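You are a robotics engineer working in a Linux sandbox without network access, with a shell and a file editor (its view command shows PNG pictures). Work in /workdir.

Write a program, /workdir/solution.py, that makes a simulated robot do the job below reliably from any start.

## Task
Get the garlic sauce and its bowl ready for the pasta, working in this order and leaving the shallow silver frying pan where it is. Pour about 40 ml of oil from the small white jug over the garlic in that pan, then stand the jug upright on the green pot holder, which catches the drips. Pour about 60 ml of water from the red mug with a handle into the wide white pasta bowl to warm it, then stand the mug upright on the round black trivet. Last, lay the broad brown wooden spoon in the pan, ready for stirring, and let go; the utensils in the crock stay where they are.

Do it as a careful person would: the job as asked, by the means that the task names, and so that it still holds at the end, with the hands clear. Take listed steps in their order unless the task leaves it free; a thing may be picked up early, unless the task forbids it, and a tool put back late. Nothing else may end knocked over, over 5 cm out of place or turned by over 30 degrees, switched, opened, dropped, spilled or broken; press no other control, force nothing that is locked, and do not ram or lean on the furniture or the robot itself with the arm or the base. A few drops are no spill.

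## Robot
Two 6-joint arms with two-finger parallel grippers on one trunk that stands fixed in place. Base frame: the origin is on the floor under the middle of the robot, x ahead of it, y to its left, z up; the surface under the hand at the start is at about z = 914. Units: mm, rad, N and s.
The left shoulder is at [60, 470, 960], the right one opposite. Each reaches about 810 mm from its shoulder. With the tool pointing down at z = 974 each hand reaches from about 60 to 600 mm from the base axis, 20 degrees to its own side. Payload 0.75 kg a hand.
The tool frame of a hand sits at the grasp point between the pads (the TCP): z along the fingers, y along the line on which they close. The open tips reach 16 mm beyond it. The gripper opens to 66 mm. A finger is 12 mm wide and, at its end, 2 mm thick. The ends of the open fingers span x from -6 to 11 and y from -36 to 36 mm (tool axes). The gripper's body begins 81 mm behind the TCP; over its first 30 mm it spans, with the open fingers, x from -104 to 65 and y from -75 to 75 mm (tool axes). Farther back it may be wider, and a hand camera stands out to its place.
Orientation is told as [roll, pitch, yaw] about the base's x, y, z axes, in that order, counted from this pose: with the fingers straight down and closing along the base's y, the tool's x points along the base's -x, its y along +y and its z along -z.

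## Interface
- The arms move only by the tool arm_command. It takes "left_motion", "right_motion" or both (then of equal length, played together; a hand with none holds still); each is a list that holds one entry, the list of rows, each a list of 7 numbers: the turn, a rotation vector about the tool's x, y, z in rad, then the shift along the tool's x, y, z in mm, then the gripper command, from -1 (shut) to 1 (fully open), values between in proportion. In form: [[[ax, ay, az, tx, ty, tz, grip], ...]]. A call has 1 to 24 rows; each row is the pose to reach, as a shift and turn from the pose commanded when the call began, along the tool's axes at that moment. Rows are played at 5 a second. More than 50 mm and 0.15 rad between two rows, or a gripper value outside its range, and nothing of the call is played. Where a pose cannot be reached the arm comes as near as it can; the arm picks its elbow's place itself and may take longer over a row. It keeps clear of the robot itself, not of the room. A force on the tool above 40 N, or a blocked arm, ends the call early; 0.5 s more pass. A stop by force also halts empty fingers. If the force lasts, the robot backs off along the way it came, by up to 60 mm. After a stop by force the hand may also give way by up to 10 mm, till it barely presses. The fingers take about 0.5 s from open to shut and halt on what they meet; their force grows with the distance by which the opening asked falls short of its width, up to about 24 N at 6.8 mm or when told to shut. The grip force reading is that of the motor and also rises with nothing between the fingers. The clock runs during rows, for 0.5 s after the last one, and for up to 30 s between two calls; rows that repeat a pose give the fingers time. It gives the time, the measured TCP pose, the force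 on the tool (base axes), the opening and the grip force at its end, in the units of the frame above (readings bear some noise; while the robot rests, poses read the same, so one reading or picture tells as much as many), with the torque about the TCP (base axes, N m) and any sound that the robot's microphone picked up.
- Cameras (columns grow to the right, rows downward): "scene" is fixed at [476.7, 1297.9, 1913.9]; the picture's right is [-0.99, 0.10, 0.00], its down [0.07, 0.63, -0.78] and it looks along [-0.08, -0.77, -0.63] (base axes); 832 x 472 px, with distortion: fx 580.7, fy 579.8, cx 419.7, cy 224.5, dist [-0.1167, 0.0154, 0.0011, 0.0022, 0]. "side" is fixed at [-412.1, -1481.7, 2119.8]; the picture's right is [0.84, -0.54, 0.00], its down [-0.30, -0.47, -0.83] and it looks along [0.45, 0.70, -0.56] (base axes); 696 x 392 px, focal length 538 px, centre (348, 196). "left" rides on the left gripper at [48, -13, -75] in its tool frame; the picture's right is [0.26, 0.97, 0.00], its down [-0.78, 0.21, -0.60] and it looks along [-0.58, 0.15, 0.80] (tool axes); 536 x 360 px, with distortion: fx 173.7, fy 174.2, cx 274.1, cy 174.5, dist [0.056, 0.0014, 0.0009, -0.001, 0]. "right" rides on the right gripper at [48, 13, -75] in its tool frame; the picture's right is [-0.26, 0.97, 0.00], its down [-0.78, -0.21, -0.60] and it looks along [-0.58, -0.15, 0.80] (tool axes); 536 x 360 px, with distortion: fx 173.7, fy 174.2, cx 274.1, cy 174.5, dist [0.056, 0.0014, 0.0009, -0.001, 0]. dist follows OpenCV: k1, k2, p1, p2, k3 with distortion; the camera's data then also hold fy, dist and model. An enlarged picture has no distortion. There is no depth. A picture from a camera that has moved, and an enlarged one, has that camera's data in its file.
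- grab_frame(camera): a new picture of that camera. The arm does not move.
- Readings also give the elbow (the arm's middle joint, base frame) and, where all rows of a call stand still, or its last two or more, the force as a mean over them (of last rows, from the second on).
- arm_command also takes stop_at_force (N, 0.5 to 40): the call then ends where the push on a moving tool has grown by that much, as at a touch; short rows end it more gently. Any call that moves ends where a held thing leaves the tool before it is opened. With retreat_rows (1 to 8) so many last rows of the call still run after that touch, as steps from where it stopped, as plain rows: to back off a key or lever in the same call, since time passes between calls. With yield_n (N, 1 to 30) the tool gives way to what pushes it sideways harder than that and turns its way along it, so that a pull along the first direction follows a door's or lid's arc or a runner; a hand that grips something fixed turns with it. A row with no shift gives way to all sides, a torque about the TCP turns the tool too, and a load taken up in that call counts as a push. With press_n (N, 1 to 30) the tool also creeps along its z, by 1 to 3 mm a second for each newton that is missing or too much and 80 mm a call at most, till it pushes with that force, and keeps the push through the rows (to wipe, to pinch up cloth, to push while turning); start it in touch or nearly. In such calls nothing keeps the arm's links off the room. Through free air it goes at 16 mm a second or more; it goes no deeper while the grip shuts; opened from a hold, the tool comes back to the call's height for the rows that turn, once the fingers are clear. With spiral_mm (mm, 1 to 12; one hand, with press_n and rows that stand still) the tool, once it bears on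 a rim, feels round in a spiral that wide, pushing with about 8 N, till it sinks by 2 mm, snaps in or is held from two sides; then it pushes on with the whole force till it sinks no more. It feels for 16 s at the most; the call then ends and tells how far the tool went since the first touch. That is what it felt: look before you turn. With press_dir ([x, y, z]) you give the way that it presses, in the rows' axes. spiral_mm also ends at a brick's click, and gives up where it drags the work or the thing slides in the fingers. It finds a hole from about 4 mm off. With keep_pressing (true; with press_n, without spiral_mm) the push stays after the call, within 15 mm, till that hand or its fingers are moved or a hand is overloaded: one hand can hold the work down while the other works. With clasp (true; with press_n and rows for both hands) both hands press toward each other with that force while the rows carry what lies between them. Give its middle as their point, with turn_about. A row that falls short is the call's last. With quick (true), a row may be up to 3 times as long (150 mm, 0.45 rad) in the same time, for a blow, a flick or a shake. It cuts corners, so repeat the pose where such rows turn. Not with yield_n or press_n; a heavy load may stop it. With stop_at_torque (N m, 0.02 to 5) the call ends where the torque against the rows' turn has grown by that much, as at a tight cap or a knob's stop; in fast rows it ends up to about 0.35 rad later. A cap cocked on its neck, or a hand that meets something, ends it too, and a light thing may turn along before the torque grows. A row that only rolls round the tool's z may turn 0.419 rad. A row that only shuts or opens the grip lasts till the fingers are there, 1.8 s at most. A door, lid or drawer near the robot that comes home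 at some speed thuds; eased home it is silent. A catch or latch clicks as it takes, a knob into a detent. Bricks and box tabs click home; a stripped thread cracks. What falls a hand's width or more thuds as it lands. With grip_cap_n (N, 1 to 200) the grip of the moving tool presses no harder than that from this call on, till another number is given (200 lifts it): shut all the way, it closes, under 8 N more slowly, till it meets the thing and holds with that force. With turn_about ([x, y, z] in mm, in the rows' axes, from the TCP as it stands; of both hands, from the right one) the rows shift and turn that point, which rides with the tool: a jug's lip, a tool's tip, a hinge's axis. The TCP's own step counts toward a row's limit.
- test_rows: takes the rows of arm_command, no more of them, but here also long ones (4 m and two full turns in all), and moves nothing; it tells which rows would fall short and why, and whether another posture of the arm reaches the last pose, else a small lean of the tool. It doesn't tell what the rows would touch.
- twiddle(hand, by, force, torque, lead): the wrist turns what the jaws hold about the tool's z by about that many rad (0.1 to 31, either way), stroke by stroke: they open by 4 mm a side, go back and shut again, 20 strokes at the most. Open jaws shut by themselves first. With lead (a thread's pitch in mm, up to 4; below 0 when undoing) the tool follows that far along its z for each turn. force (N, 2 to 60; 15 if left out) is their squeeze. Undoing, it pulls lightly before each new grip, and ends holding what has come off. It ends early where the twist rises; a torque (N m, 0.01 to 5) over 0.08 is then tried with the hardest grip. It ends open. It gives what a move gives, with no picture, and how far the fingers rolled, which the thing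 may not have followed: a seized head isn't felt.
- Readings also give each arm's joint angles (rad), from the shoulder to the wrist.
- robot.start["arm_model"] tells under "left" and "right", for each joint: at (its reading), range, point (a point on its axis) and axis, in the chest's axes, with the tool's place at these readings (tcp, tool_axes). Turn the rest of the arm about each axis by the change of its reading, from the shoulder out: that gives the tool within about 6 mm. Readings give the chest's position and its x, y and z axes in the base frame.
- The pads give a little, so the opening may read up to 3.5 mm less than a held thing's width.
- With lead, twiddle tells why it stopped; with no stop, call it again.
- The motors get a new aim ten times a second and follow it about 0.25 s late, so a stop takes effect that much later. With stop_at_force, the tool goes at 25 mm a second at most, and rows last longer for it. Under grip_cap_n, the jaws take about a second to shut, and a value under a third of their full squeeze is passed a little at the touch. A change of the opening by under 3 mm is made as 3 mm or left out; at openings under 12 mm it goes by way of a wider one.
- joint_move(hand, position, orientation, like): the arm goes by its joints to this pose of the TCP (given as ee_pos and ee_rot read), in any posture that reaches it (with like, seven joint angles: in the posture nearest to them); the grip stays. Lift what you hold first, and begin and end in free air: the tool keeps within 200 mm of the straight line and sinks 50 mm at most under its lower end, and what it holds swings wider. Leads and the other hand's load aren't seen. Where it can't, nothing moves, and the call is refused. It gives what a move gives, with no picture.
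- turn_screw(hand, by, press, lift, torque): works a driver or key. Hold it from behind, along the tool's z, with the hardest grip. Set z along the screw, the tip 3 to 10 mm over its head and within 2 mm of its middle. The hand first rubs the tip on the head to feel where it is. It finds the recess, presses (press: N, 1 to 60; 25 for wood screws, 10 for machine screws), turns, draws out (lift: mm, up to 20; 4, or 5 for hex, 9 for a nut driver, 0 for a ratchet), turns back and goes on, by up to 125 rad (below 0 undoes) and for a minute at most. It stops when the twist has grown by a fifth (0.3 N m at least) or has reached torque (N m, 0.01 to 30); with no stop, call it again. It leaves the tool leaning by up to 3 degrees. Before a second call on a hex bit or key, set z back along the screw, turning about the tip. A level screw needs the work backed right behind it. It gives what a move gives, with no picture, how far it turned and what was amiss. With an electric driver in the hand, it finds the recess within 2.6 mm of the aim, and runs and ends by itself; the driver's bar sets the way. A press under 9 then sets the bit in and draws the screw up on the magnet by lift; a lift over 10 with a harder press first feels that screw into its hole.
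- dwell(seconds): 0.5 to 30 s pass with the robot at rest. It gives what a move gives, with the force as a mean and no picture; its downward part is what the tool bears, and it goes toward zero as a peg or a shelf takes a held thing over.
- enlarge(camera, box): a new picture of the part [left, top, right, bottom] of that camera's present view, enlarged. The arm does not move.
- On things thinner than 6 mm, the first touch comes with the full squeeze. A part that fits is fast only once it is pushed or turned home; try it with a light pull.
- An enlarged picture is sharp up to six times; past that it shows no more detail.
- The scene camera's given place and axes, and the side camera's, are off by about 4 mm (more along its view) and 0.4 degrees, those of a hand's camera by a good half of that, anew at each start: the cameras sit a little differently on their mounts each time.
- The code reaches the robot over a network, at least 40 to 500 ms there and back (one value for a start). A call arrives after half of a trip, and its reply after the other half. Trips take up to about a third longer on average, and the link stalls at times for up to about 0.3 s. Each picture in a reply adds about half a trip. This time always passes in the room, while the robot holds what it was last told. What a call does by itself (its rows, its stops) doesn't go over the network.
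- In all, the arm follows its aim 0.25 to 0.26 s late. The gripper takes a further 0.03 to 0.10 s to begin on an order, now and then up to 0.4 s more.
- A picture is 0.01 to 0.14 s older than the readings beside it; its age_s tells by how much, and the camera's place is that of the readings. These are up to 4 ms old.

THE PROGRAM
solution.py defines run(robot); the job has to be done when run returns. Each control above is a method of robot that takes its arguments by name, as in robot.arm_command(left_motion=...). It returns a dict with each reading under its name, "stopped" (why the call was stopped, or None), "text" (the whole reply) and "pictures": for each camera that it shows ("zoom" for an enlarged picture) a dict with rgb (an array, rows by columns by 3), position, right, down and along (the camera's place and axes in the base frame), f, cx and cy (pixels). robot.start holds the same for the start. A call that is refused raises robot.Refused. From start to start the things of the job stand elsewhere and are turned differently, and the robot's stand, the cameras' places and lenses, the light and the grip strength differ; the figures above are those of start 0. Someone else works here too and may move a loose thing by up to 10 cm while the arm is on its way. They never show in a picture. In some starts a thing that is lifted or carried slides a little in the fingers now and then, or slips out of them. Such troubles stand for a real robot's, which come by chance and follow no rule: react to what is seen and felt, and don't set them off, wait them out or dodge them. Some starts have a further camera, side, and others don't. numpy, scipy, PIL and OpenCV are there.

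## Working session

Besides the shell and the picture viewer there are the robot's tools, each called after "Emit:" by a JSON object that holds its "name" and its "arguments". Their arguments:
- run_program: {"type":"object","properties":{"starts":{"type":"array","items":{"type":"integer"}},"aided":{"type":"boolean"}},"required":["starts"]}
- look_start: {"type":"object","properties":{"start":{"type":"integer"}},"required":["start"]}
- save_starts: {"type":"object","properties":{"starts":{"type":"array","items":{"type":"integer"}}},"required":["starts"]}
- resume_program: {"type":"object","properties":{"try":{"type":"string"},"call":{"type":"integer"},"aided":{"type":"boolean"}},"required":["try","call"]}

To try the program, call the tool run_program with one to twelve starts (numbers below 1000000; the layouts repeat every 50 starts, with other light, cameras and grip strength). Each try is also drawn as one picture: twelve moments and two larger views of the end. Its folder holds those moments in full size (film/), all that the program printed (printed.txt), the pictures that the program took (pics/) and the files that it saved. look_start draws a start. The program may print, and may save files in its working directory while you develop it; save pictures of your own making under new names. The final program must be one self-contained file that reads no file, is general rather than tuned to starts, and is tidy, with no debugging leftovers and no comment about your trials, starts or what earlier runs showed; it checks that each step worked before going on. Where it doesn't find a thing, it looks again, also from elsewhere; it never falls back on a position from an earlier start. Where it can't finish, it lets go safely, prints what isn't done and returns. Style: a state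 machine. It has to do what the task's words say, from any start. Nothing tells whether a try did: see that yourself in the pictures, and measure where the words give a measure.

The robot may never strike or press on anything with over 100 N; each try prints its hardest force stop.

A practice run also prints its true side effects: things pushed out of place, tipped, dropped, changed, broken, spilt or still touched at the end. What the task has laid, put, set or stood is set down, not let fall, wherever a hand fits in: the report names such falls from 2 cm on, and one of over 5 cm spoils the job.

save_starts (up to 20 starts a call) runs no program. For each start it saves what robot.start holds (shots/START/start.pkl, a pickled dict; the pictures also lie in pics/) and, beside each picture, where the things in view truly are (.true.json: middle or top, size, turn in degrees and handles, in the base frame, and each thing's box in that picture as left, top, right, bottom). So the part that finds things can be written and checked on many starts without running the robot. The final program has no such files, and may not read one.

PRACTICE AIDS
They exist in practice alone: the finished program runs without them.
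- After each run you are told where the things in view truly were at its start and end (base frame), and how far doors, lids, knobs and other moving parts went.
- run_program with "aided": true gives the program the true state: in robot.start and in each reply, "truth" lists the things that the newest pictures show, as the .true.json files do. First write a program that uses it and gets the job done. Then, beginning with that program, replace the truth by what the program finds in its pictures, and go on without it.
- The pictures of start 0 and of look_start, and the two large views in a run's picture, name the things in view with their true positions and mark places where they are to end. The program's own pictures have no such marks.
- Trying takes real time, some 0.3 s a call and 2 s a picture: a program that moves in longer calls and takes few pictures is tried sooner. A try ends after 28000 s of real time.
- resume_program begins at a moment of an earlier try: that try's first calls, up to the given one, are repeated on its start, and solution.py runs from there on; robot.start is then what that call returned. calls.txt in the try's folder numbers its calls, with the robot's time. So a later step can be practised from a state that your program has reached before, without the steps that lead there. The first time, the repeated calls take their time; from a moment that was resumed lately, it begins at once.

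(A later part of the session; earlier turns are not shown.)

```bash
cd /workdir; cat src/h_cook.py
```

```text
# ---------------------------------------------------------------- skills

# Postures, as joint angles: out of the way, five views that set all joints differently, and views over the worktop.
PARK = np.array([-1.5, -0.6, 1.7, 0, 1.7, 0])
VIEWS = np.array([[0.1, -0.45, 1.55, 0, 1.4, 0], [0.75, -0.3, 1.35, 0.6, 1.75, 1.3], [0.65, -0.3, 1.35, -0.6, 1.75, -1.5],
                  [0.5, -0.45, 1.6, 0.1, 1.1, 2.9], [0.9, -0.25, 1.45, -0.3, 1.0, -2.6]])
LOOKOUTS = np.array([[waist, -0.1, 1.25, 0, bend, 0] for bend in (1.5, 1.95) for waist in (0.1, 0.65, -0.45, 1.05)])
LOW_LOOKOUT = np.array([-0.92, 2.32, 0, 0.78, 0])    # all joints but the waist
POUR_TILTS = (1.02, 1.47)
LIFT = 45


class Cook:
    """What the robot can do. Each skill raises Trouble if it does not work out."""

    def __init__(self, robot):
        self.link = Link(robot)
        self.arms = {side: Arm(self.link, side) for side in SHOULDER}
        self.kitchen = Kitchen(self.link, self.arms)
        self.places, self.searches = self.kitchen.places, Counter()
        self.tipped = None    # the pour along whose path the held vessel is tilted, and how it lay in the hand at first

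    # with empty hands

    def calibrate(self, arm):
        arm.line_views.clear()
        pictures = []
        for joints in VIEWS:
            arm.swing(joints)
            pictures.append(arm.picture())
            arm.sight_lines(pictures[-1])
        arm.sight_fingertips(pictures)
        arm.search_errors()
        arm.swing(PARK)

    def travel(self, arm, joints):
        """Swing to a posture, by way of high ones if the direct way is not free."""
        def high(posture):
            return np.r_[posture[0], -0.45, 1.45, posture[3], min(posture[4], 1.7), posture[5]]

        start, blocks = arm.joints, self.kitchen.blocks()
        if abs(joints - start).max() < 0.06:
            return
        for way in ([joints], [high(joints), joints], [high(start), joints], [high(start), high(joints), joints]):
            postures = np.concatenate([np.linspace(a, b, 30) for a, b in zip([start] + way, way)])
            free = arm_clearance(arm.side, postures, arm.tool_at(postures), blocks)
            if (free > np.minimum(35, np.where(np.arange(len(free)) < len(free) / 2, free[0], free[-1]) - 3)).all():
                break
        for posture in way:
            arm.swing(posture)

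    def back_off(self, arm):
        """Let go of whatever is between the fingers, and draw them out from among the things."""
        arm.load, self.tipped = None, None
        if arm.grip == -1 and arm.gap > 2:
            arm.set_grip(max(arm.gap + 10, Vessel.opening), 5)
        for height in (70, 45):
            if arm.tool[2, 3] < COUNTER + 160 and arm.joints_for(hover(arm.tool, height))[1] > 0:
                return arm.go(hover(arm.tool, height), mm=8)

    def search(self, shape, side):
        """Look for a thing with the hand's camera and the fixed ones. Each search begins at another lookout."""
        arm = self.arms[side]
        self.searches[shape] += 1
        for joints in np.roll(LOOKOUTS, 1 - self.searches[shape], axis=0):
            self.travel(arm, joints)
            if arm.grip < 1:
                arm.set_grip(66)
            views = [arm.overview()] + ([] if isinstance(shape, Utensil) else self.kitchen.views())
            if self.kitchen.find(shape, views, worktop(side)):
                return self.look_across(arm, shape) if isinstance(shape, Utensil) else None
        raise NotFound(f"the {shape.name} was not found")

    def look_across(self, arm, utensil):
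        """Measure how a utensil is rolled, which shows well only from low down."""
        place = self.places[utensil]
        self.travel(arm, np.r_[MIRROR[arm.side] * bearing(place[:3, 3] - SHOULDER[arm.side]), LOW_LOOKOUT])
        picture = arm.picture(apply(place, utensil.grown(30)))
        rolls = np.add.outer([0, np.pi], [0, 0.25, -0.25, 0.5, -0.5]).ravel()
        fit = fit_utensil(picture, utensil, place @ pose(spin(X, rolls)), 10)
        note("across", utensil.name, "support %.2f" % fit.support, "shift", difference(place, fit.pose) * [57, 57, 57, 1, 1, 1], fit.pose[:3, 2], picture=picture, shape=utensil, frame=fit.pose)
        if fit.support > utensil.least_support:
            self.places[utensil] = fit.pose

    def look_at(self, arm, thing, doubt):
        """Measure a resting thing with the hand's camera; its pose as seen from this hand."""
        place, tool = self.places[thing], arm.tool
        picture = arm.picture(apply(place, thing.hull))
        if isinstance(thing, Utensil):
            fit = fit_utensil(picture, thing, [place, place @ pose(spin(X, np.pi))][:1 + (doubt > 8)], doubt)
        elif doubt > 8:
            fit = recognise(picture, thing, place, 0.03, doubt)
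        else:
            fit = fit_shape(picture, thing, place, np.diag([0.012, 0.012, 0.05, doubt, doubt, 0.7 * doubt]))
        note("look", thing.name, "support %.2f" % fit.support, "shift", difference(place, fit.pose) * [57, 57, 57, 1, 1, 1], picture=picture, shape=thing, frame=fit.pose)
        if fit.support < thing.least_support:
            del self.places[thing]
            raise Trouble(f"the {thing.name} is not where it was")
        if isinstance(thing, Vessel):
            arm.sight(picture, fit.pose, upright(fit.pose, place[2, 3]), [0.02, 0.02, 1, 50, 50, 3])
        seen = arm.tool @ inv(tool) @ fit.pose
        self.places[thing] = upright(seen, place[2, 3]) if isinstance(thing, Vessel) else seen
        return seen

    def approach(self, leg):
        planner, tool = leg.planner, self.places[leg.planner.thing] @ leg.grasp
        heights = [h for h in (130, 105, 80) if planner.margin(np.array([[hover(tool, h), hover(tool)]]))[0] > 0] + [55]
        self.travel(planner.arm, planner.arm.joints_for(hover(tool, heights[0] + 8))[0])
        self.look_at(planner.arm, planner.thing, 12)

    def take(self, leg):
        """Steer the fingers to the grasp by sight, and shut them."""
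        arm, thing = leg.planner.arm, leg.planner.thing
        seen = self.places[thing]
        arm.set_grip(thing.opening)
        for height in (50, 0) if isinstance(thing, Vessel) else (50, 22, 0):
            for _ in range(4):
                aim = hover(seen @ leg.grasp, height)
                arm.go(aim, mm=12)
                may_touch = isinstance(thing, Utensil) and not height    # the tips may stand on what it lies on
                arm.settle(hover(aim, max((arm.tool - aim)[2, 3], 0) * may_touch))
                seen = self.look_at(arm, thing, 4)
                miss = difference(np.eye(4), inv(arm.tool) @ hover(seen @ leg.grasp, height))
                note("miss", miss * [57, 57, 57, 1, 1, 1], self.link.readings[arm.side + "_contact_force"])
                distance = norm(miss[3:] * [1, 1, 0.5])
                if distance < 2.5 + height / 30 and norm(miss[:3]) < 0.035:
                    break
        if distance > thing.play:
            raise Trouble(f"the fingers did not get round the {thing.name}")
        arm.set_grip(0, 5)
        note("gap", arm.gap)
        arm.load = Load(thing, inv(arm.tool) @ seen)
        if not thing.gaps[0] < arm.gap < thing.gaps[1] or not self.feel(arm):
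            arm.load = None
            del self.places[thing]
            raise Trouble(f"the fingers missed the {thing.name}")

    # with a load

    @staticmethod
    def holds(arm):
        return arm.load is not None and arm.gap > 1.5

    @staticmethod
    def on_edge(arm):
        """Whether a utensil has rolled so that the pads hold its faces. It is safe there, but the camera can't measure it."""
        return isinstance(arm.load.thing, Utensil) and arm.gap < 14

    def feel(self, arm):
        """Measure how the held thing lies in the fingers; whether the picture shows a firm hold."""
        thing, frame, tool = arm.load.thing, arm.carried, arm.tool
        if not self.holds(arm):
            raise Trouble(f"the {thing.name} slipped out of the fingers")
        if self.on_edge(arm):
            along = unit(arm.load.in_tool[:3, 0] * [1, 0, 1])
            rolled = np.column_stack([along, np.cross(Y, along), Y])
            arm.load = Load(thing, pose(rolled, -rolled @ thing.hold[:3, 3]), True)
            return True
        picture = arm.picture()
        fit = fit_in_hand(picture, thing, frame, tool)
        shown, by_the_brim = fit.support > 0.26, False
        frame = fit.pose if shown else frame
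        if shown and isinstance(thing, Vessel):
            close_ups = self.kitchen.views(apply(frame, 1.2 * thing.hull - 0.2 * thing.middle), masked=False)
            frame = fit_from_aside(picture, close_ups, thing, frame, tool)
            by_the_brim = apply(inv(frame) @ tool, 16 * Z)[2] > thing.height - 9
        note("in hand", "support %.2f" % fit.support, difference(np.eye(4), inv(arm.carried) @ frame)[:3] * 57, difference(fit.pose, frame)[:3] * 57, "tip", apply(inv(frame) @ tool, 7 * Z), "tilt %.1f gap %.1f" % (np.degrees(tilt_of(frame)), arm.gap), picture=picture, shape=thing, frame=frame)
        arm.load = Load(thing, inv(tool) @ frame, shown and not by_the_brim)
        return arm.load.firm

    @staticmethod
    def is_awkward(arm):
        """Whether the fresh hold is unfit for carrying: at the end of the arm's reach, or with a fingertip barely on the edge."""
        thing, grasp = arm.load.thing, inv(arm.load.in_tool)
        if isinstance(thing, Vessel):
            return lever(arm.side, arm.joints) > LONGEST_LEVER or np.pi - tilt_of(grasp) > 0.8
        depths = apply(grasp, [(3, side * arm.gap / 2, 16) for side in (1, -1)])[:, 2] * np.sign(grasp[2, 2])
        note("depths", depths)
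        return depths.min() < 5 < np.ptp(depths) and not Cook.on_edge(arm)

    def draw_out(self, planner):
        """Draw the pinched thing into the open and toward the shoulder, and let go of it there."""
        arm, thing, in_tool, start = planner.arm, planner.thing, planner.arm.load.in_tool, planner.arm.tool
        place, arm.load = self.places.pop(thing), None
        steps = planner.slide(start, place, self.kitchen.stove[0, 3] - FRONT_EDGE)
        note("slide", steps[-1])
        arm.follow(shifted(start, np.vstack([np.linspace(0, steps[0], 4), steps])))
        if isinstance(thing, Vessel):
            self.places[thing] = upright(arm.tool @ in_tool, COUNTER)
        self.back_off(arm)

    def lift(self, planner):
        """Lift the thing gently, square to it and toward the shoulder if the arm is stretched; how far it slid in the fingers."""
        arm, before, pulls = planner.arm, planner.arm.load.in_tool, np.array([0, 15, 30, 50])
        up = arm.carried[:3, 2] * np.sign(arm.carried[2, 2]) if abs(arm.carried[2, 2]) > 0.8 else -arm.tool[:3, 2]
        ends = shifted(arm.tool, LIFT * up + np.outer(pulls, homeward(arm.side, arm.tool[:3, 3])))[:, None]
        margins = planner.margin(ends, ends @ arm.load.in_tool if isinstance(planner.thing, Vessel) else None)
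        arm.bear(between(arm.tool, ends[np.argmax(np.minimum(margins, 0.3) - pulls / 1000), 0], 5, 0.1), 0.008)
        self.feel(arm)
        return norm(apply(arm.load.in_tool - before, planner.thing.middle))

    def carry(self, planner, end, short):
        """Carry the held thing toward a pose, and stop so many mm short of it."""
        arm = planner.arm
        for care in np.arange(2, planner.care - 0.6, -0.5):
            frames = Planner(arm, planner.thing, planner.blocks, care).route(inv(arm.load.in_tool), arm.carried, end)
            if frames is not None:
                far = np.flatnonzero(norm((frames - end)[:, :3, 3], axis=1) >= short)
                arm.bear(frames[:far.max(initial=0) + 1] @ inv(arm.load.in_tool), 0.025)
                return self.feel(arm)
        raise Trouble(f"no way was found for the {planner.thing.name}")

    def tip(self, arm, pour, tilt, speed=0.07):
        """Tilt the held vessel along the pour's path, let it come to rest, and see how it hangs."""
        if not arm.load.firm:
            raise Trouble(f"the {arm.load.thing.name} has slid in the fingers")
        self.tipped = self.tipped or (pour, arm.load.in_tool)
        arm.follow(tilting(arm.load.thing, pour, arm.tool, arm.load.in_tool, tilt, speed))
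        self.feel(arm)

    def tip_back(self, arm):
        """Bring the tilted vessel level. If it has slid so that this is out of reach, the hand goes back as it came."""
        pour, as_it_came = self.tipped
        ways = [tilting(arm.load.thing, pour, arm.tool, in_tool, 0.0, 0.07) for in_tool in (arm.load.in_tool, as_it_came)]
        arm.go(max(ways, key=lambda way: min(arm.joints_for(way)[1].min(), 0)), 48, 0.1)
        self.tipped = None
        self.feel(arm)

    def steady(self, planner):
        """Bring the held thing level and clear of what is under it."""
        arm = planner.arm
        self.feel(arm)
        if self.tipped and tilt_of(arm.carried) > 0.25:
            self.tip_back(arm)
        elif arm.load.firm and arm.carried[2, 3] < COUNTER + (40 if isinstance(arm.load.thing, Vessel) else 75):
            self.lift(planner)
        self.tipped = None

    def gauge(self, arm, pour, expected, doubt):
        """Read the held vessel's filling at the tilts that bring the liquid's edge to each of its marks."""
        vessel, volume, scores = arm.load.thing, expected, []
        inside = vessel.inner_wall(np.array([[30], [vessel.height]]), around(12)).reshape(-1, 3)
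        for mark in vessel.marks:
            self.tip(arm, pour, vessel.tilt_for(pour.lip, volume, mark))
            picture = arm.picture(apply(arm.carried, inside))
            scores.append(filling_scores(picture, vessel, arm.carried) * arm.load.firm)
            readings = read_filling(scores, expected, doubt)
            volume = np.nanmedian(np.r_[readings, volume])
            note("gauge", mark, tilt_of(arm.carried), VOLUMES[scores[-1].argmax()], scores[-1].max(), picture=picture, shape=vessel, frame=arm.carried)
        return readings

    def pour_down_to(self, arm, pour, capacity):
        """Ease the vessel to the tilt at which it has this capacity, as far as the range allows; the capacity reached."""
        vessel, in_tool, tilts = arm.load.thing, arm.load.in_tool, np.linspace(*POUR_TILTS, 40)
        tilt = np.interp(-capacity, [-vessel.capacity(pour.lip, tilt) for tilt in tilts], tilts)
        self.tip(arm, pour, tilt - 0.04, 0.025)
        lag = np.clip(tilt - 0.04 - tilt_of(arm.tool @ in_tool), 0, 0.03)
        self.tip(arm, pour, tilt + lag, 0.025)
        self.link.move("dwell", seconds=3)
        note("PEAK", np.degrees(tilt), np.degrees(tilt_of(arm.carried)), np.degrees(lag))
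        return vessel.capacity(pour.lip, np.clip(tilt_of(arm.carried), tilt - 0.04, tilt + 0.04))

    def lower(self, arm, frame, highest=10, deepest=25):
        """Lower the held thing until it rests, which should be in this pose but may be so many mm higher or deeper.

        The soft arm then lags behind its aim, unless the thing is a utensil that pivots in the fingers.
        Friction makes it lag too, so a touch has to be the firmer the higher up it comes.
        """
        tool = frame @ inv(arm.load.in_tool)
        arm.bear(between(arm.tool, shifted(tool, highest * Z), 5, 0.1), 0.008)
        for depth in np.arange(3 - highest, deepest, 3):
            before = arm.tool[2, 3]
            arm.follow([shifted(tool, -depth * Z)] * 2)
            height = arm.tool[2, 3] - tool[2, 3]
            note("lower", depth, (arm.tool - tool)[:3, 3], self.link.readings[arm.side + "_contact_force"])
            if height + depth > 3.5 + max(height, 0) / 2 and before - arm.tool[2, 3] < 1.5:
                return arm.follow([arm.tool] * 2)
        if isinstance(arm.load.thing, Vessel):
            raise Trouble(f"nothing was felt under the {arm.load.thing.name}")

    def set_down(self, arm, frame):
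        """Stand the held vessel down. If it hangs askew, it is levelled only once the edge of its foot is down."""
        vessel, hanging = arm.load.thing, arm.carried
        if tilt_of(hanging) > 0.08:
            edge = polar(vessel.profile(0), bearing(-hanging[2, :3]))
            arm.bear(between(arm.tool, shifted(arm.tool, apply(frame, edge) - apply(hanging, edge)), 5, 0.1), 0.008)
        self.lower(arm, frame)
        self.feel(arm)
        if tilt_of(arm.carried) > 0.15:
            raise Trouble(f"the {vessel.name} does not stand level")
        self.places[vessel] = upright(arm.carried, frame[2, 3])
        self.back_off(arm)

    def lay_down(self, arm, frame):
        """Lay the held utensil down: by feel if it is on edge, else by sight. It may roll flat as it touches."""
        utensil, tool = arm.load.thing, frame @ inv(arm.load.in_tool)
        if self.on_edge(arm):
            self.lower(arm, shifted(frame, 15 * Z), deepest=45)
        else:
            arm.go(shifted(tool, 8 * Z), mm=5)
            with suppress(Trouble):
                arm.go([shifted(tool, -2 * Z)] * 3, mm=3)
        note("laid", (arm.tool - tool)[:3, 3], arm.gap)
        flat = frame @ pose(spin(X, -np.arctan2(frame[2, 1], frame[2, 2])))
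        self.places[utensil] = shifted(flat, -28 * abs(frame[2, 1]) * Z)
        self.back_off(arm)
```

```bash
cd /workdir/runs; ls 071_start530 071_start531; cat 071_start530/printed.txt; echo ----; cat 071_start531/printed.txt; echo; head -5 071_start530/calls.txt; wc -l 071_start53[01]/calls.txt; cat ../dev/u1.py
```

```text
071_start530:
calls.txt
film
film.png
pics
printed.txt
solution.py

071_start531:
calls.txt
film
film.png
pics
printed.txt
solution.py
About 40 ml of oil were poured into the pan.
About 61 ml of water were poured into the bowl.
Not done: the mug is not known to rest on the trivet.
Not done: the spoon is not known to rest on the pan.
----
About 39 ml of oil were poured into the pan.
About 70 ml of water were poured into the bowl.
CARRY: the right arm stopped in row 14 (right hand): the held thing left the tool; the commanded pose is now the measured one
CARRY: the right arm stopped in row 5 (right hand): the held thing left the tool; the commanded pose is now the measured one

1 1.7 s joint_move
2 3.6 s joint_move
3 5.8 s joint_move
4 6.1 s grab_frame
5 8.3 s joint_move
  730 071_start530/calls.txt
  882 071_start531/calls.txt
 1612 total
from lib import *
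import json,os
def P(f):
    d=json.load(open(f[:-4]+'.json')); d['rgb']=cv2.imread(f)[...,::-1].copy(); return Picture(d)
def mount(d,side='left'):
    p=P(d+f'/pics/000_{side}.png'); 
    R=np.array([[0.26,0.97,0],[-0.78,0.21,-0.60],[-0.58,0.15,0.80]]).T; U,_,V=np.linalg.svd(R); return pose(U@V,[48,-13,-75])
if __name__=='__main__':
  d='/workdir/runs/'+sys.argv[1]; lo,hi=map(int,sys.argv[2:4]); M=mount(d)
  for f in sorted(glob.glob(d+'/pics/*_left.png')):
    n=int(os.path.basename(f)[:3])
    if lo<=n<=hi:
        T=P(f).pose@inv(M); q,s=inverse_kinematics('left',T,np.zeros(6))
        print(n,T[:3,3].round(0),'z',T[:3,2],'q',q,'slack %.2f lever %.0f'%(s,lever('left',q)))
```

View /workdir/runs/071_start530/film.png

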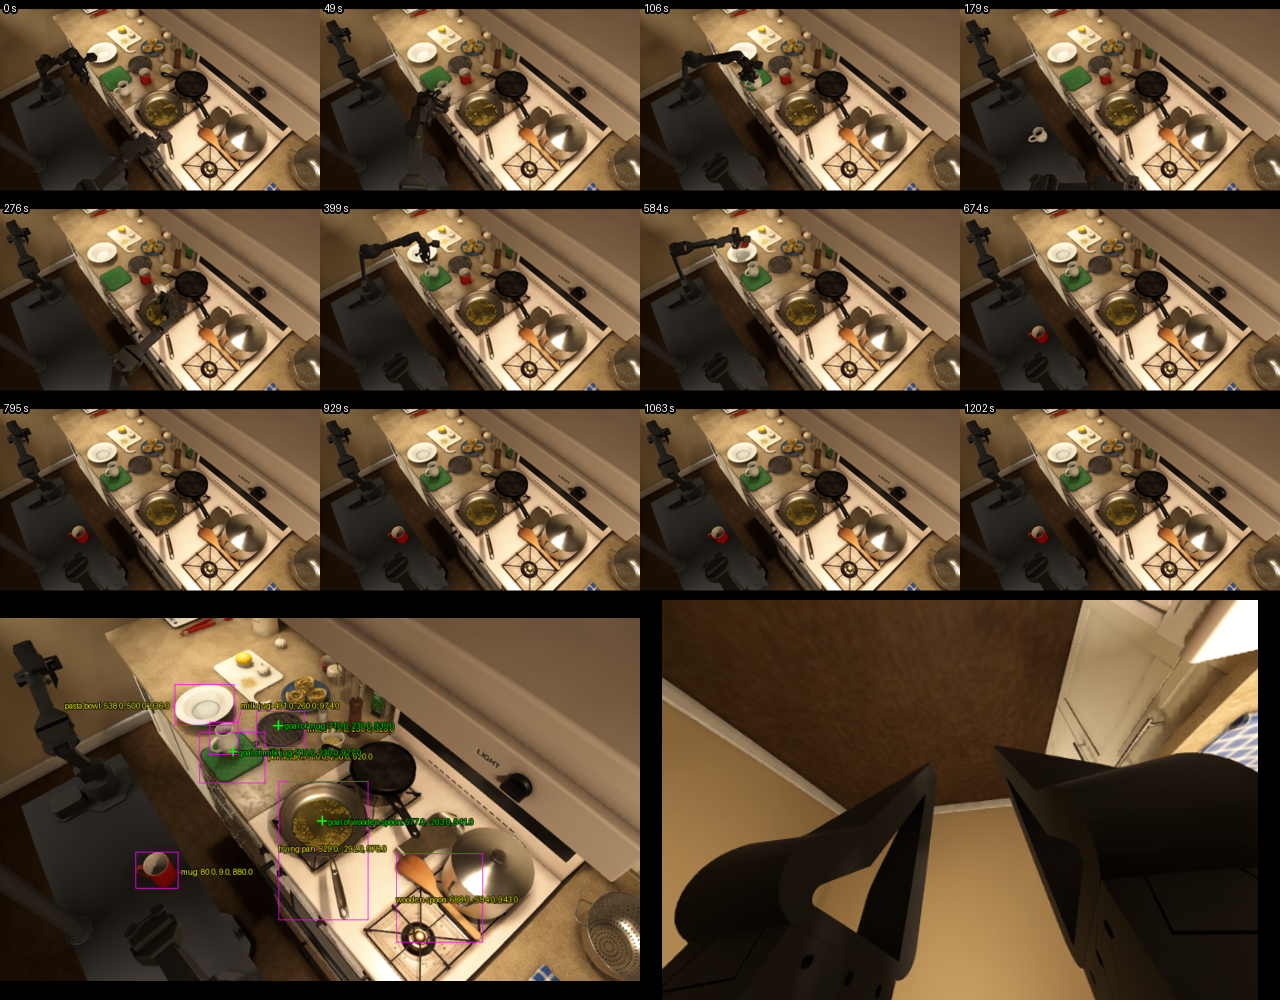

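```bash
cd /workdir/dev; ls ../runs/071_start530/pics | grep png | tr '\n' ' ' | head -c 4000; echo; python3 u1.py 071_start530 0 999 | awk '{print}' | cut -c1-150 | tail -110
```

```text
000_left.png 000_right.png 000_scene.png 000_side.png 005_left.png 007_left.png 010_left.png 012_left.png 016_left.png 022_right.png 025_right.png 027_right.png 030_right.png 033_right.png 037_scene.png 038_side.png 039_zoom.png 041_zoom.png 042_zoom.png 043_zoom.png 047_zoom.png 051_zoom.png 057_zoom.png 059_left.png 060_zoom.png 062_zoom.png 066_left.png 067_zoom.png 068_zoom.png 073_left.png 074_zoom.png 075_zoom.png 076_scene.png 077_side.png 078_left.png 087_left.png 088_zoom.png 089_zoom.png 093_zoom.png 099_scene.png 100_side.png 106_zoom.png 110_zoom.png 115_zoom.png 120_zoom.png 122_right.png 123_zoom.png 124_zoom.png 126_right.png 127_zoom.png 128_zoom.png 132_right.png 133_zoom.png 134_zoom.png 135_scene.png 136_side.png 137_right.png 139_right.png 140_zoom.png 141_zoom.png 142_zoom.png 144_right.png 145_zoom.png 146_zoom.png 148_zoom.png 150_right.png 151_zoom.png 152_zoom.png 153_zoom.png 154_scene.png 155_side.png 156_right.png 158_right.png 159_zoom.png 160_zoom.png 162_right.png 163_zoom.png 164_zoom.png 168_right.png 169_zoom.png 170_zoom.png 171_zoom.png 173_right.png 174_zoom.png 175_zoom.png 176_zoom.png 178_right.png 179_zoom.png 181_zoom.png 182_zoom.png 184_right.png 185_zoom.png 186_zoom.png 190_right.png 191_zoom.png 192_zoom.png 193_scene.png 194_side.png 195_right.png 204_right.png 205_zoom.png 206_zoom.png 210_zoom.png 215_scene.png 216_side.png 221_zoom.png 226_zoom.png 229_zoom.png 231_left.png 232_zoom.png 233_zoom.png 235_left.png 236_zoom.png 237_zoom.png 242_left.png 243_zoom.png 244_zoom.png 245_scene.png 246_side.png 247_left.png 256_left.png 257_zoom.png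 258_zoom.png 262_zoom.png 265_scene.png 266_side.png 269_zoom.png 274_zoom.png 276_zoom.png 278_left.png 279_zoom.png 280_zoom.png 289_scene.png 290_side.png 293_zoom.png 295_zoom.png 300_zoom.png 304_zoom.png 306_left.png 307_zoom.png 308_zoom.png 310_left.png 311_zoom.png 312_zoom.png 318_left.png 319_zoom.png 320_zoom.png 321_scene.png 322_side.png 323_left.png 325_left.png 326_zoom.png 327_zoom.png 328_zoom.png 330_left.png 331_zoom.png 332_zoom.png 333_zoom.png 335_left.png 336_zoom.png 337_zoom.png 338_zoom.png 339_scene.png 340_side.png 341_left.png 344_left.png 345_zoom.png 346_zoom.png 348_left.png 349_zoom.png 350_zoom.png 353_left.png 354_zoom.png 355_zoom.png 356_zoom.png 358_left.png 359_zoom.png 361_zoom.png 362_zoom.png 364_left.png 365_zoom.png 366_zoom.png 367_zoom.png 368_scene.png 369_side.png 370_left.png 372_left.png 373_zoom.png 374_zoom.png 376_left.png 377_zoom.png 378_zoom.png 381_left.png 382_zoom.png 383_zoom.png 384_zoom.png 386_left.png 387_zoom.png 388_zoom.png 389_zoom.png 391_left.png 392_zoom.png 393_zoom.png 394_zoom.png 397_left.png 398_zoom.png 399_zoom.png 403_left.png 404_zoom.png 405_zoom.png 406_scene.png 407_side.png 408_left.png 416_left.png 417_zoom.png 418_zoom.png 421_zoom.png 426_scene.png 427_side.png 432_zoom.png 435_zoom.png 437_zoom.png 439_left.png 440_zoom.png 441_zoom.png 443_left.png 444_zoom.png 445_zoom.png 455_left.png 456_zoom.png 457_zoom.png 460_zoom.png 465_scene.png 466_side.png 471_zoom.png 474_zoom.png 476_zoom.png 478_left.png 479_zoom.png 480_zoom.png 482_left.png 483_zoom.png 484_zoom.png 494_left.png 495_zoom.png 496_zoom.png 499_zoom.png 504_scene.png 505_side.png 510_zoom.png 513_zoom.png 515_zoom.png 517_left.png 518_zoom.png 519_zoom.png 521_left.png 522_zoom.png 523_zoom.png 525_left.png 526_zoom.png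 527_zoom.png 528_scene.png 529_side.png 530_left.png 538_left.png 539_zoom.png 540_zoom.png 543_zoom.png 548_scene.png 549_side.png 554_zoom.png 557_zoom.png 559_zoom.png 561_left.png 562_zoom.png 563_zoom.png 565_left.png 566_zoom.png 567_zoom.png 569_left.png 570_zoom.png 571_zoom.png 572_scene.png 573_side.png 574_left.png 582_left.png 583_zoom.png 584_zoom.png 587_zoom.png 592_scene.png 593_side.png 598_zoom.png 601_zoom.png 603_zoom.png 605_left.png 606_zoom.png 607_zoom.png 609_left.png 610_zoom.png 611_zoom.png 613_left.png 614_zoom.png 615_zoom.png 616_scene.png 61
0 [ 269.  108. 1184.] z [-0.01  0.01 -1.  ] q [1.05 0.41 0.55 0.   2.19 1.04] slack -0.05 lever 346
5 [ 373.  438. 1225.] z [ 0.57 -0.06 -0.82] q [ 0.1  -0.43  1.54 -0.    1.42  0.  ] slack 0.73 lever 142
7 [ 188.  200. 1252.] z [-0.2  -0.57 -0.8 ] q [ 0.75 -0.3   1.36  0.6   1.75  1.3 ] slack 0.40 lever 162
10 [ 347.  389. 1252.] z [ 0.53  0.29 -0.8 ] q [ 0.65 -0.3   1.36 -0.6   1.75 -1.5 ] slack 0.39 lever 162
12 [ 364.  282. 1245.] z [ 0.62 -0.44 -0.65] q [ 0.5  -0.43  1.6   0.1   1.11  2.89] slack 0.16 lever 153
16 [ 360.  171. 1256.] z [ 0.68 -0.46 -0.57] q [ 0.9  -0.25  1.47 -0.3   1.   -2.6 ] slack 0.46 lever 211
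59 [ 458.   55. 1001.] z [ 0.15 -0.26 -0.95] q [ 0.78  0.59  0.93  0.09  1.33 -0.1 ] slack 0.63 lever 438
66 [ 434.   75. 1043.] z [ 0.14 -0.27 -0.95] q [ 0.78  0.46  1.    0.09  1.38 -0.1 ] slack 0.70 lever 408
73 [ 74.  -8. 971.] z [ 0.14 -0.26 -0.95] q [ 1.6   0.26  1.56 -0.17  1.07  0.9 ] slack 0.96 lever 349
78 [ 75.  -7. 970.] z [ 0.14 -0.26 -0.95] q [ 1.6   0.26  1.56 -0.17  1.07  0.9 ] slack 0.96 lever 349
87 [ 78. -25. 920.] z [ 0.12 -0.22 -0.97] q [ 1.58  0.39  1.52 -0.15  1.01  0.97] slack 0.83 lever 376
231 [ 79.  15. 919.] z [-0.16 -0.06 -0.99] q [ 1.46  0.37  1.55  0.18  1.19 -1.01] slack 0.85 lever 363
235 [ 79.  16. 965.] z [-0.16 -0.05 -0.99] q [ 1.46  0.33  1.46  0.17  1.32 -0.98] slack 0.82 lever 360
242 [ 474.  250. 1059.] z [ 0.08 -0.16 -0.98] q [ 0.44  0.29  1.2   0.11  1.51 -0.11] slack 0.63 lever 357
247 [ 474.  250. 1057.] z [ 0.08 -0.16 -0.98] q [ 0.44  0.29  1.21  0.11  1.51 -0.11] slack 0.63 lever 357
256 [ 496.  239. 1011.] z [ 0.1  -0.17 -0.98] q [ 0.44  0.36  1.26  0.12  1.36 -0.13] slack 0.78 lever 377
278 [ 663.  112. 1008.] z [ 0.74 -0.28 -0.61] q [ 0.58  0.74  0.86 -0.28  0.66 -2.82] slack 0.23 lever 487
306 [ 507.   51. 1003.] z [ 0.33 -0.46 -0.82] q [0.71 0.53 1.12 0.17 0.91 2.79] slack 0.26 lever 434
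310 [ 504.   52. 1041.] z [ 0.33 -0.45 -0.83] q [0.71 0.53 0.99 0.15 1.06 2.83] slack 0.23 lever 433
318 [ 452.  512. 1066.] z [-0.26  0.34 -0.9 ] q [ 0.06  0.3   1.22 -0.35  1.91 -1.14] slack 0.24 lever 344
323 [ 452.  512. 1066.] z [-0.26  0.34 -0.9 ] q [ 0.06  0.3   1.21 -0.35  1.91 -1.14] slack 0.24 lever 344
325 [ 484.  514. 1081.] z [-0.04  0.41 -0.91] q [ 0.09  0.26  1.22 -0.42  1.73 -1.01] slack 0.42 lever 341
330 [ 513.  512. 1089.] z [ 0.17  0.5  -0.85] q [ 0.14  0.22  1.28 -0.55  1.53 -0.86] slack 0.61 lever 339
335 [ 531.  509. 1091.] z [ 0.34  0.58 -0.74] q [ 0.19  0.17  1.42 -0.71  1.33 -0.61] slack 0.82 lever 331
341 [ 531.  509. 1091.] z [ 0.34  0.58 -0.74] q [ 0.19  0.17  1.42 -0.71  1.33 -0.61] slack 0.82 lever 330
344 [ 543.  500. 1070.] z [ 0.62  0.71 -0.32] q [ 0.3   0.13  1.84 -1.4   1.08  0.31] slack 0.98 lever 310
348 [ 538.  497. 1066.] z [ 0.65  0.72 -0.25] q [ 0.32  0.13  1.9  -1.51  1.09  0.47] slack 0.99 lever 304
353 [ 525.  511. 1092.] z [ 0.34  0.58 -0.74] q [ 0.19  0.15  1.45 -0.72  1.32 -0.55] slack 0.83 lever 323
358 [ 546.  507. 1089.] z [ 0.48  0.64 -0.6 ] q [ 0.23  0.15  1.55 -0.92  1.17 -0.3 ] slack 0.98 lever 326
364 [ 559.  506. 1081.] z [ 0.56  0.67 -0.5 ] q [ 0.25  0.16  1.63 -1.1   1.07 -0.09] slack 0.97 lever 328
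370 [ 558.  505. 1080.] z [ 0.56  0.67 -0.5 ] q [ 0.25  0.16  1.63 -1.1   1.07 -0.09] slack 0.97 lever 328
372 [ 540.  498. 1069.] z [ 0.64  0.71 -0.28] q [ 0.31  0.13  1.87 -1.47  1.08  0.4 ] slack 0.98 lever 306
376 [ 537.  497. 1066.] z [ 0.65  0.72 -0.23] q [ 0.33  0.13  1.91 -1.54  1.11  0.5 ] slack 1.01 lever 303
381 [ 529.  511. 1092.] z [ 0.37  0.59 -0.72] q [ 0.19  0.15  1.46 -0.74  1.29 -0.5 ] slack 0.86 lever 324
386 [ 550.  506. 1088.] z [ 0.51  0.65 -0.57] q [ 0.24  0.15  1.58 -0.97  1.13 -0.24] slack 1.01 lever 326
391 [ 554.  502. 1081.] z [ 0.58  0.68 -0.44] q [ 0.27  0.14  1.69 -1.19  1.07  0.03] slack 0.97 lever 322
397 [ 449.  513. 1067.] z [-0.15  0.36 -0.92] q [ 0.07  0.21  1.33 -0.37  1.78 -0.96] slack 0.37 lever 323
403 [103.  49. 976.] z [-0.36  0.11 -0.93] q [1.32 0.37 1.4  0.32 1.58 1.09] slack 0.56 lever 361
408 [103.  50. 975.] z [-0.36  0.11 -0.93] q [1.32 0.37 1.4  0.32 1.58 1.09] slack 0.56 lever 361
416 [103.  34. 924.] z [-0.34  0.05 -0.94] q [1.33 0.42 1.49 0.33 1.38 1.05] slack 0.76 lever 370
439 [130.  -0. 922.] z [ 0.02 -0.69 -0.72] q [1.37 0.14 2.08 0.62 0.2  2.34] slack 0.10 lever 295
443 [130.   0. 966.] z [ 0.02 -0.68 -0.73] q [1.37 0.06 2.01 0.35 0.35 2.6 ] slack 0.25 lever 288
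455 [134.  -2. 924.] z [-0.15 -0.52 -0.84] q [1.3  0.21 1.88 0.52 0.61 2.36] slack 0.51 lever 323
478 [130.   0. 921.] z [ 0.02 -0.69 -0.73] q [1.38 0.14 2.09 0.61 0.2  2.35] slack 0.10 lever 295
482 [131.   2. 964.] z [ 0.02 -0.68 -0.73] q [1.37 0.06 2.02 0.37 0.34 2.59] slack 0.24 lever 287
494 [134.  -3. 924.] z [-0.13 -0.49 -0.86] q [1.31 0.23 1.84 0.43 0.66 2.43] slack 0.56 lever 328
517 [131.   0. 922.] z [ 0.01 -0.69 -0.73] q [1.37 0.14 2.08 0.65 0.21 2.3 ] slack 0.11 lever 295
521 [133.   2. 965.] z [ 0.01 -0.68 -0.73] q [1.36 0.06 2.02 0.39 0.35 2.57] slack 0.25 lever 287
525 [131.  -3. 978.] z [-0.15 -0.49 -0.86] q [1.31 0.15 1.75 0.38 0.81 2.51] slack 0.54 lever 321
530 [131.  -3. 977.] z [-0.15 -0.49 -0.86] q [1.31 0.15 1.75 0.38 0.81 2.51] slack 0.54 lever 321
538 [130.  -6. 927.] z [-0.14 -0.48 -0.87] q [1.32 0.23 1.82 0.41 0.68 2.39] slack 0.58 lever 330
561 [127.  -1. 922.] z [ 0.01 -0.69 -0.73] q [1.38 0.14 2.08 0.64 0.21 2.32] slack 0.11 lever 295
565 [129.   2. 964.] z [ 0.01 -0.68 -0.73] q [1.37 0.06 2.02 0.38 0.35 2.56] slack 0.25 lever 287
569 [131.  -3. 976.] z [-0.14 -0.48 -0.86] q [1.31 0.16 1.75 0.37 0.81 2.5 ] slack 0.55 lever 321
574 [131.  -2. 975.] z [-0.14 -0.48 -0.86] q [1.31 0.16 1.75 0.37 0.81 2.5 ] slack 0.56 lever 321
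582 [131.  -4. 923.] z [-0.14 -0.49 -0.86] q [1.32 0.22 1.85 0.44 0.64 2.42] slack 0.54 lever 327
605 [128.  -1. 921.] z [ 0.   -0.69 -0.73] q [1.37 0.15 2.08 0.68 0.22 2.26] slack 0.12 lever 296
609 [129.   0. 964.] z [-0.   -0.68 -0.73] q [1.37 0.06 2.01 0.41 0.36 2.52] slack 0.26 lever 289
613 [132.  -4. 977.] z [-0.14 -0.47 -0.87] q [1.32 0.17 1.72 0.35 0.84 2.53] slack 0.52 lever 325
618 [132.  -4. 976.] z [-0.14 -0.46 -0.87] q [1.31 0.17 1.72 0.35 0.84 2.53] slack 0.52 lever 325
626 [131.  -4. 923.] z [-0.13 -0.48 -0.87] q [1.32 0.23 1.83 0.41 0.66 2.44] slack 0.56 lever 329
649 [130.  -1. 922.] z [ 0.01 -0.69 -0.73] q [1.37 0.14 2.08 0.66 0.21 2.29] slack 0.11 lever 296
653 [131.   1. 963.] z [ 0.01 -0.68 -0.73] q [1.37 0.06 2.02 0.4  0.35 2.55] slack 0.25 lever 288
657 [130.  -3. 975.] z [-0.15 -0.5  -0.85] q [1.31 0.15 1.76 0.4  0.79 2.48] slack 0.57 lever 320
662 [130.  -3. 974.] z [-0.15 -0.5  -0.85] q [1.31 0.15 1.77 0.4  0.79 2.48] slack 0.57 lever 320
670 [129.  -5. 923.] z [-0.15 -0.51 -0.85] q [1.31 0.22 1.86 0.5  0.62 2.36] slack 0.52 lever 325
693 [128.  -2. 921.] z [ 0.01 -0.69 -0.72] q [1.38 0.15 2.08 0.66 0.2  2.3 ] slack 0.10 lever 296
697 [130.   0. 964.] z [ 0.01 -0.68 -0.73] q [1.37 0.06 2.02 0.39 0.34 2.56] slack 0.24 lever 288
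701 [131.  -7. 978.] z [-0.17 -0.49 -0.85] q [1.3  0.17 1.73 0.42 0.82 2.38] slack 0.67 lever 325
706 [131.  -6. 977.] z [-0.17 -0.49 -0.85] q [1.3  0.17 1.73 0.42 0.82 2.38] slack 0.67 lever 325
715 [132.  -8. 923.] z [-0.18 -0.5  -0.85] q [1.3  0.24 1.83 0.52 0.66 2.26] slack 0.56 lever 331
738 [129.  -3. 922.] z [-0.03 -0.69 -0.72] q [1.35 0.15 2.07 0.81 0.26 2.07] slack 0.16 lever 299
742 [131.  -1. 964.] z [-0.04 -0.69 -0.73] q [1.34 0.07 2.01 0.55 0.37 2.34] slack 0.27 lever 291
746 [132.  -4. 978.] z [-0.16 -0.5  -0.85] q [1.3  0.16 1.75 0.41 0.81 2.45] slack 0.61 lever 322
751 [132.  -4. 977.] z [-0.16 -0.49 -0.85] q [1.3  0.16 1.75 0.41 0.81 2.45] slack 0.61 lever 322
760 [132.  -5. 924.] z [-0.15 -0.51 -0.85] q [1.3  0.23 1.85 0.49 0.63 2.33] slack 0.53 lever 327
```

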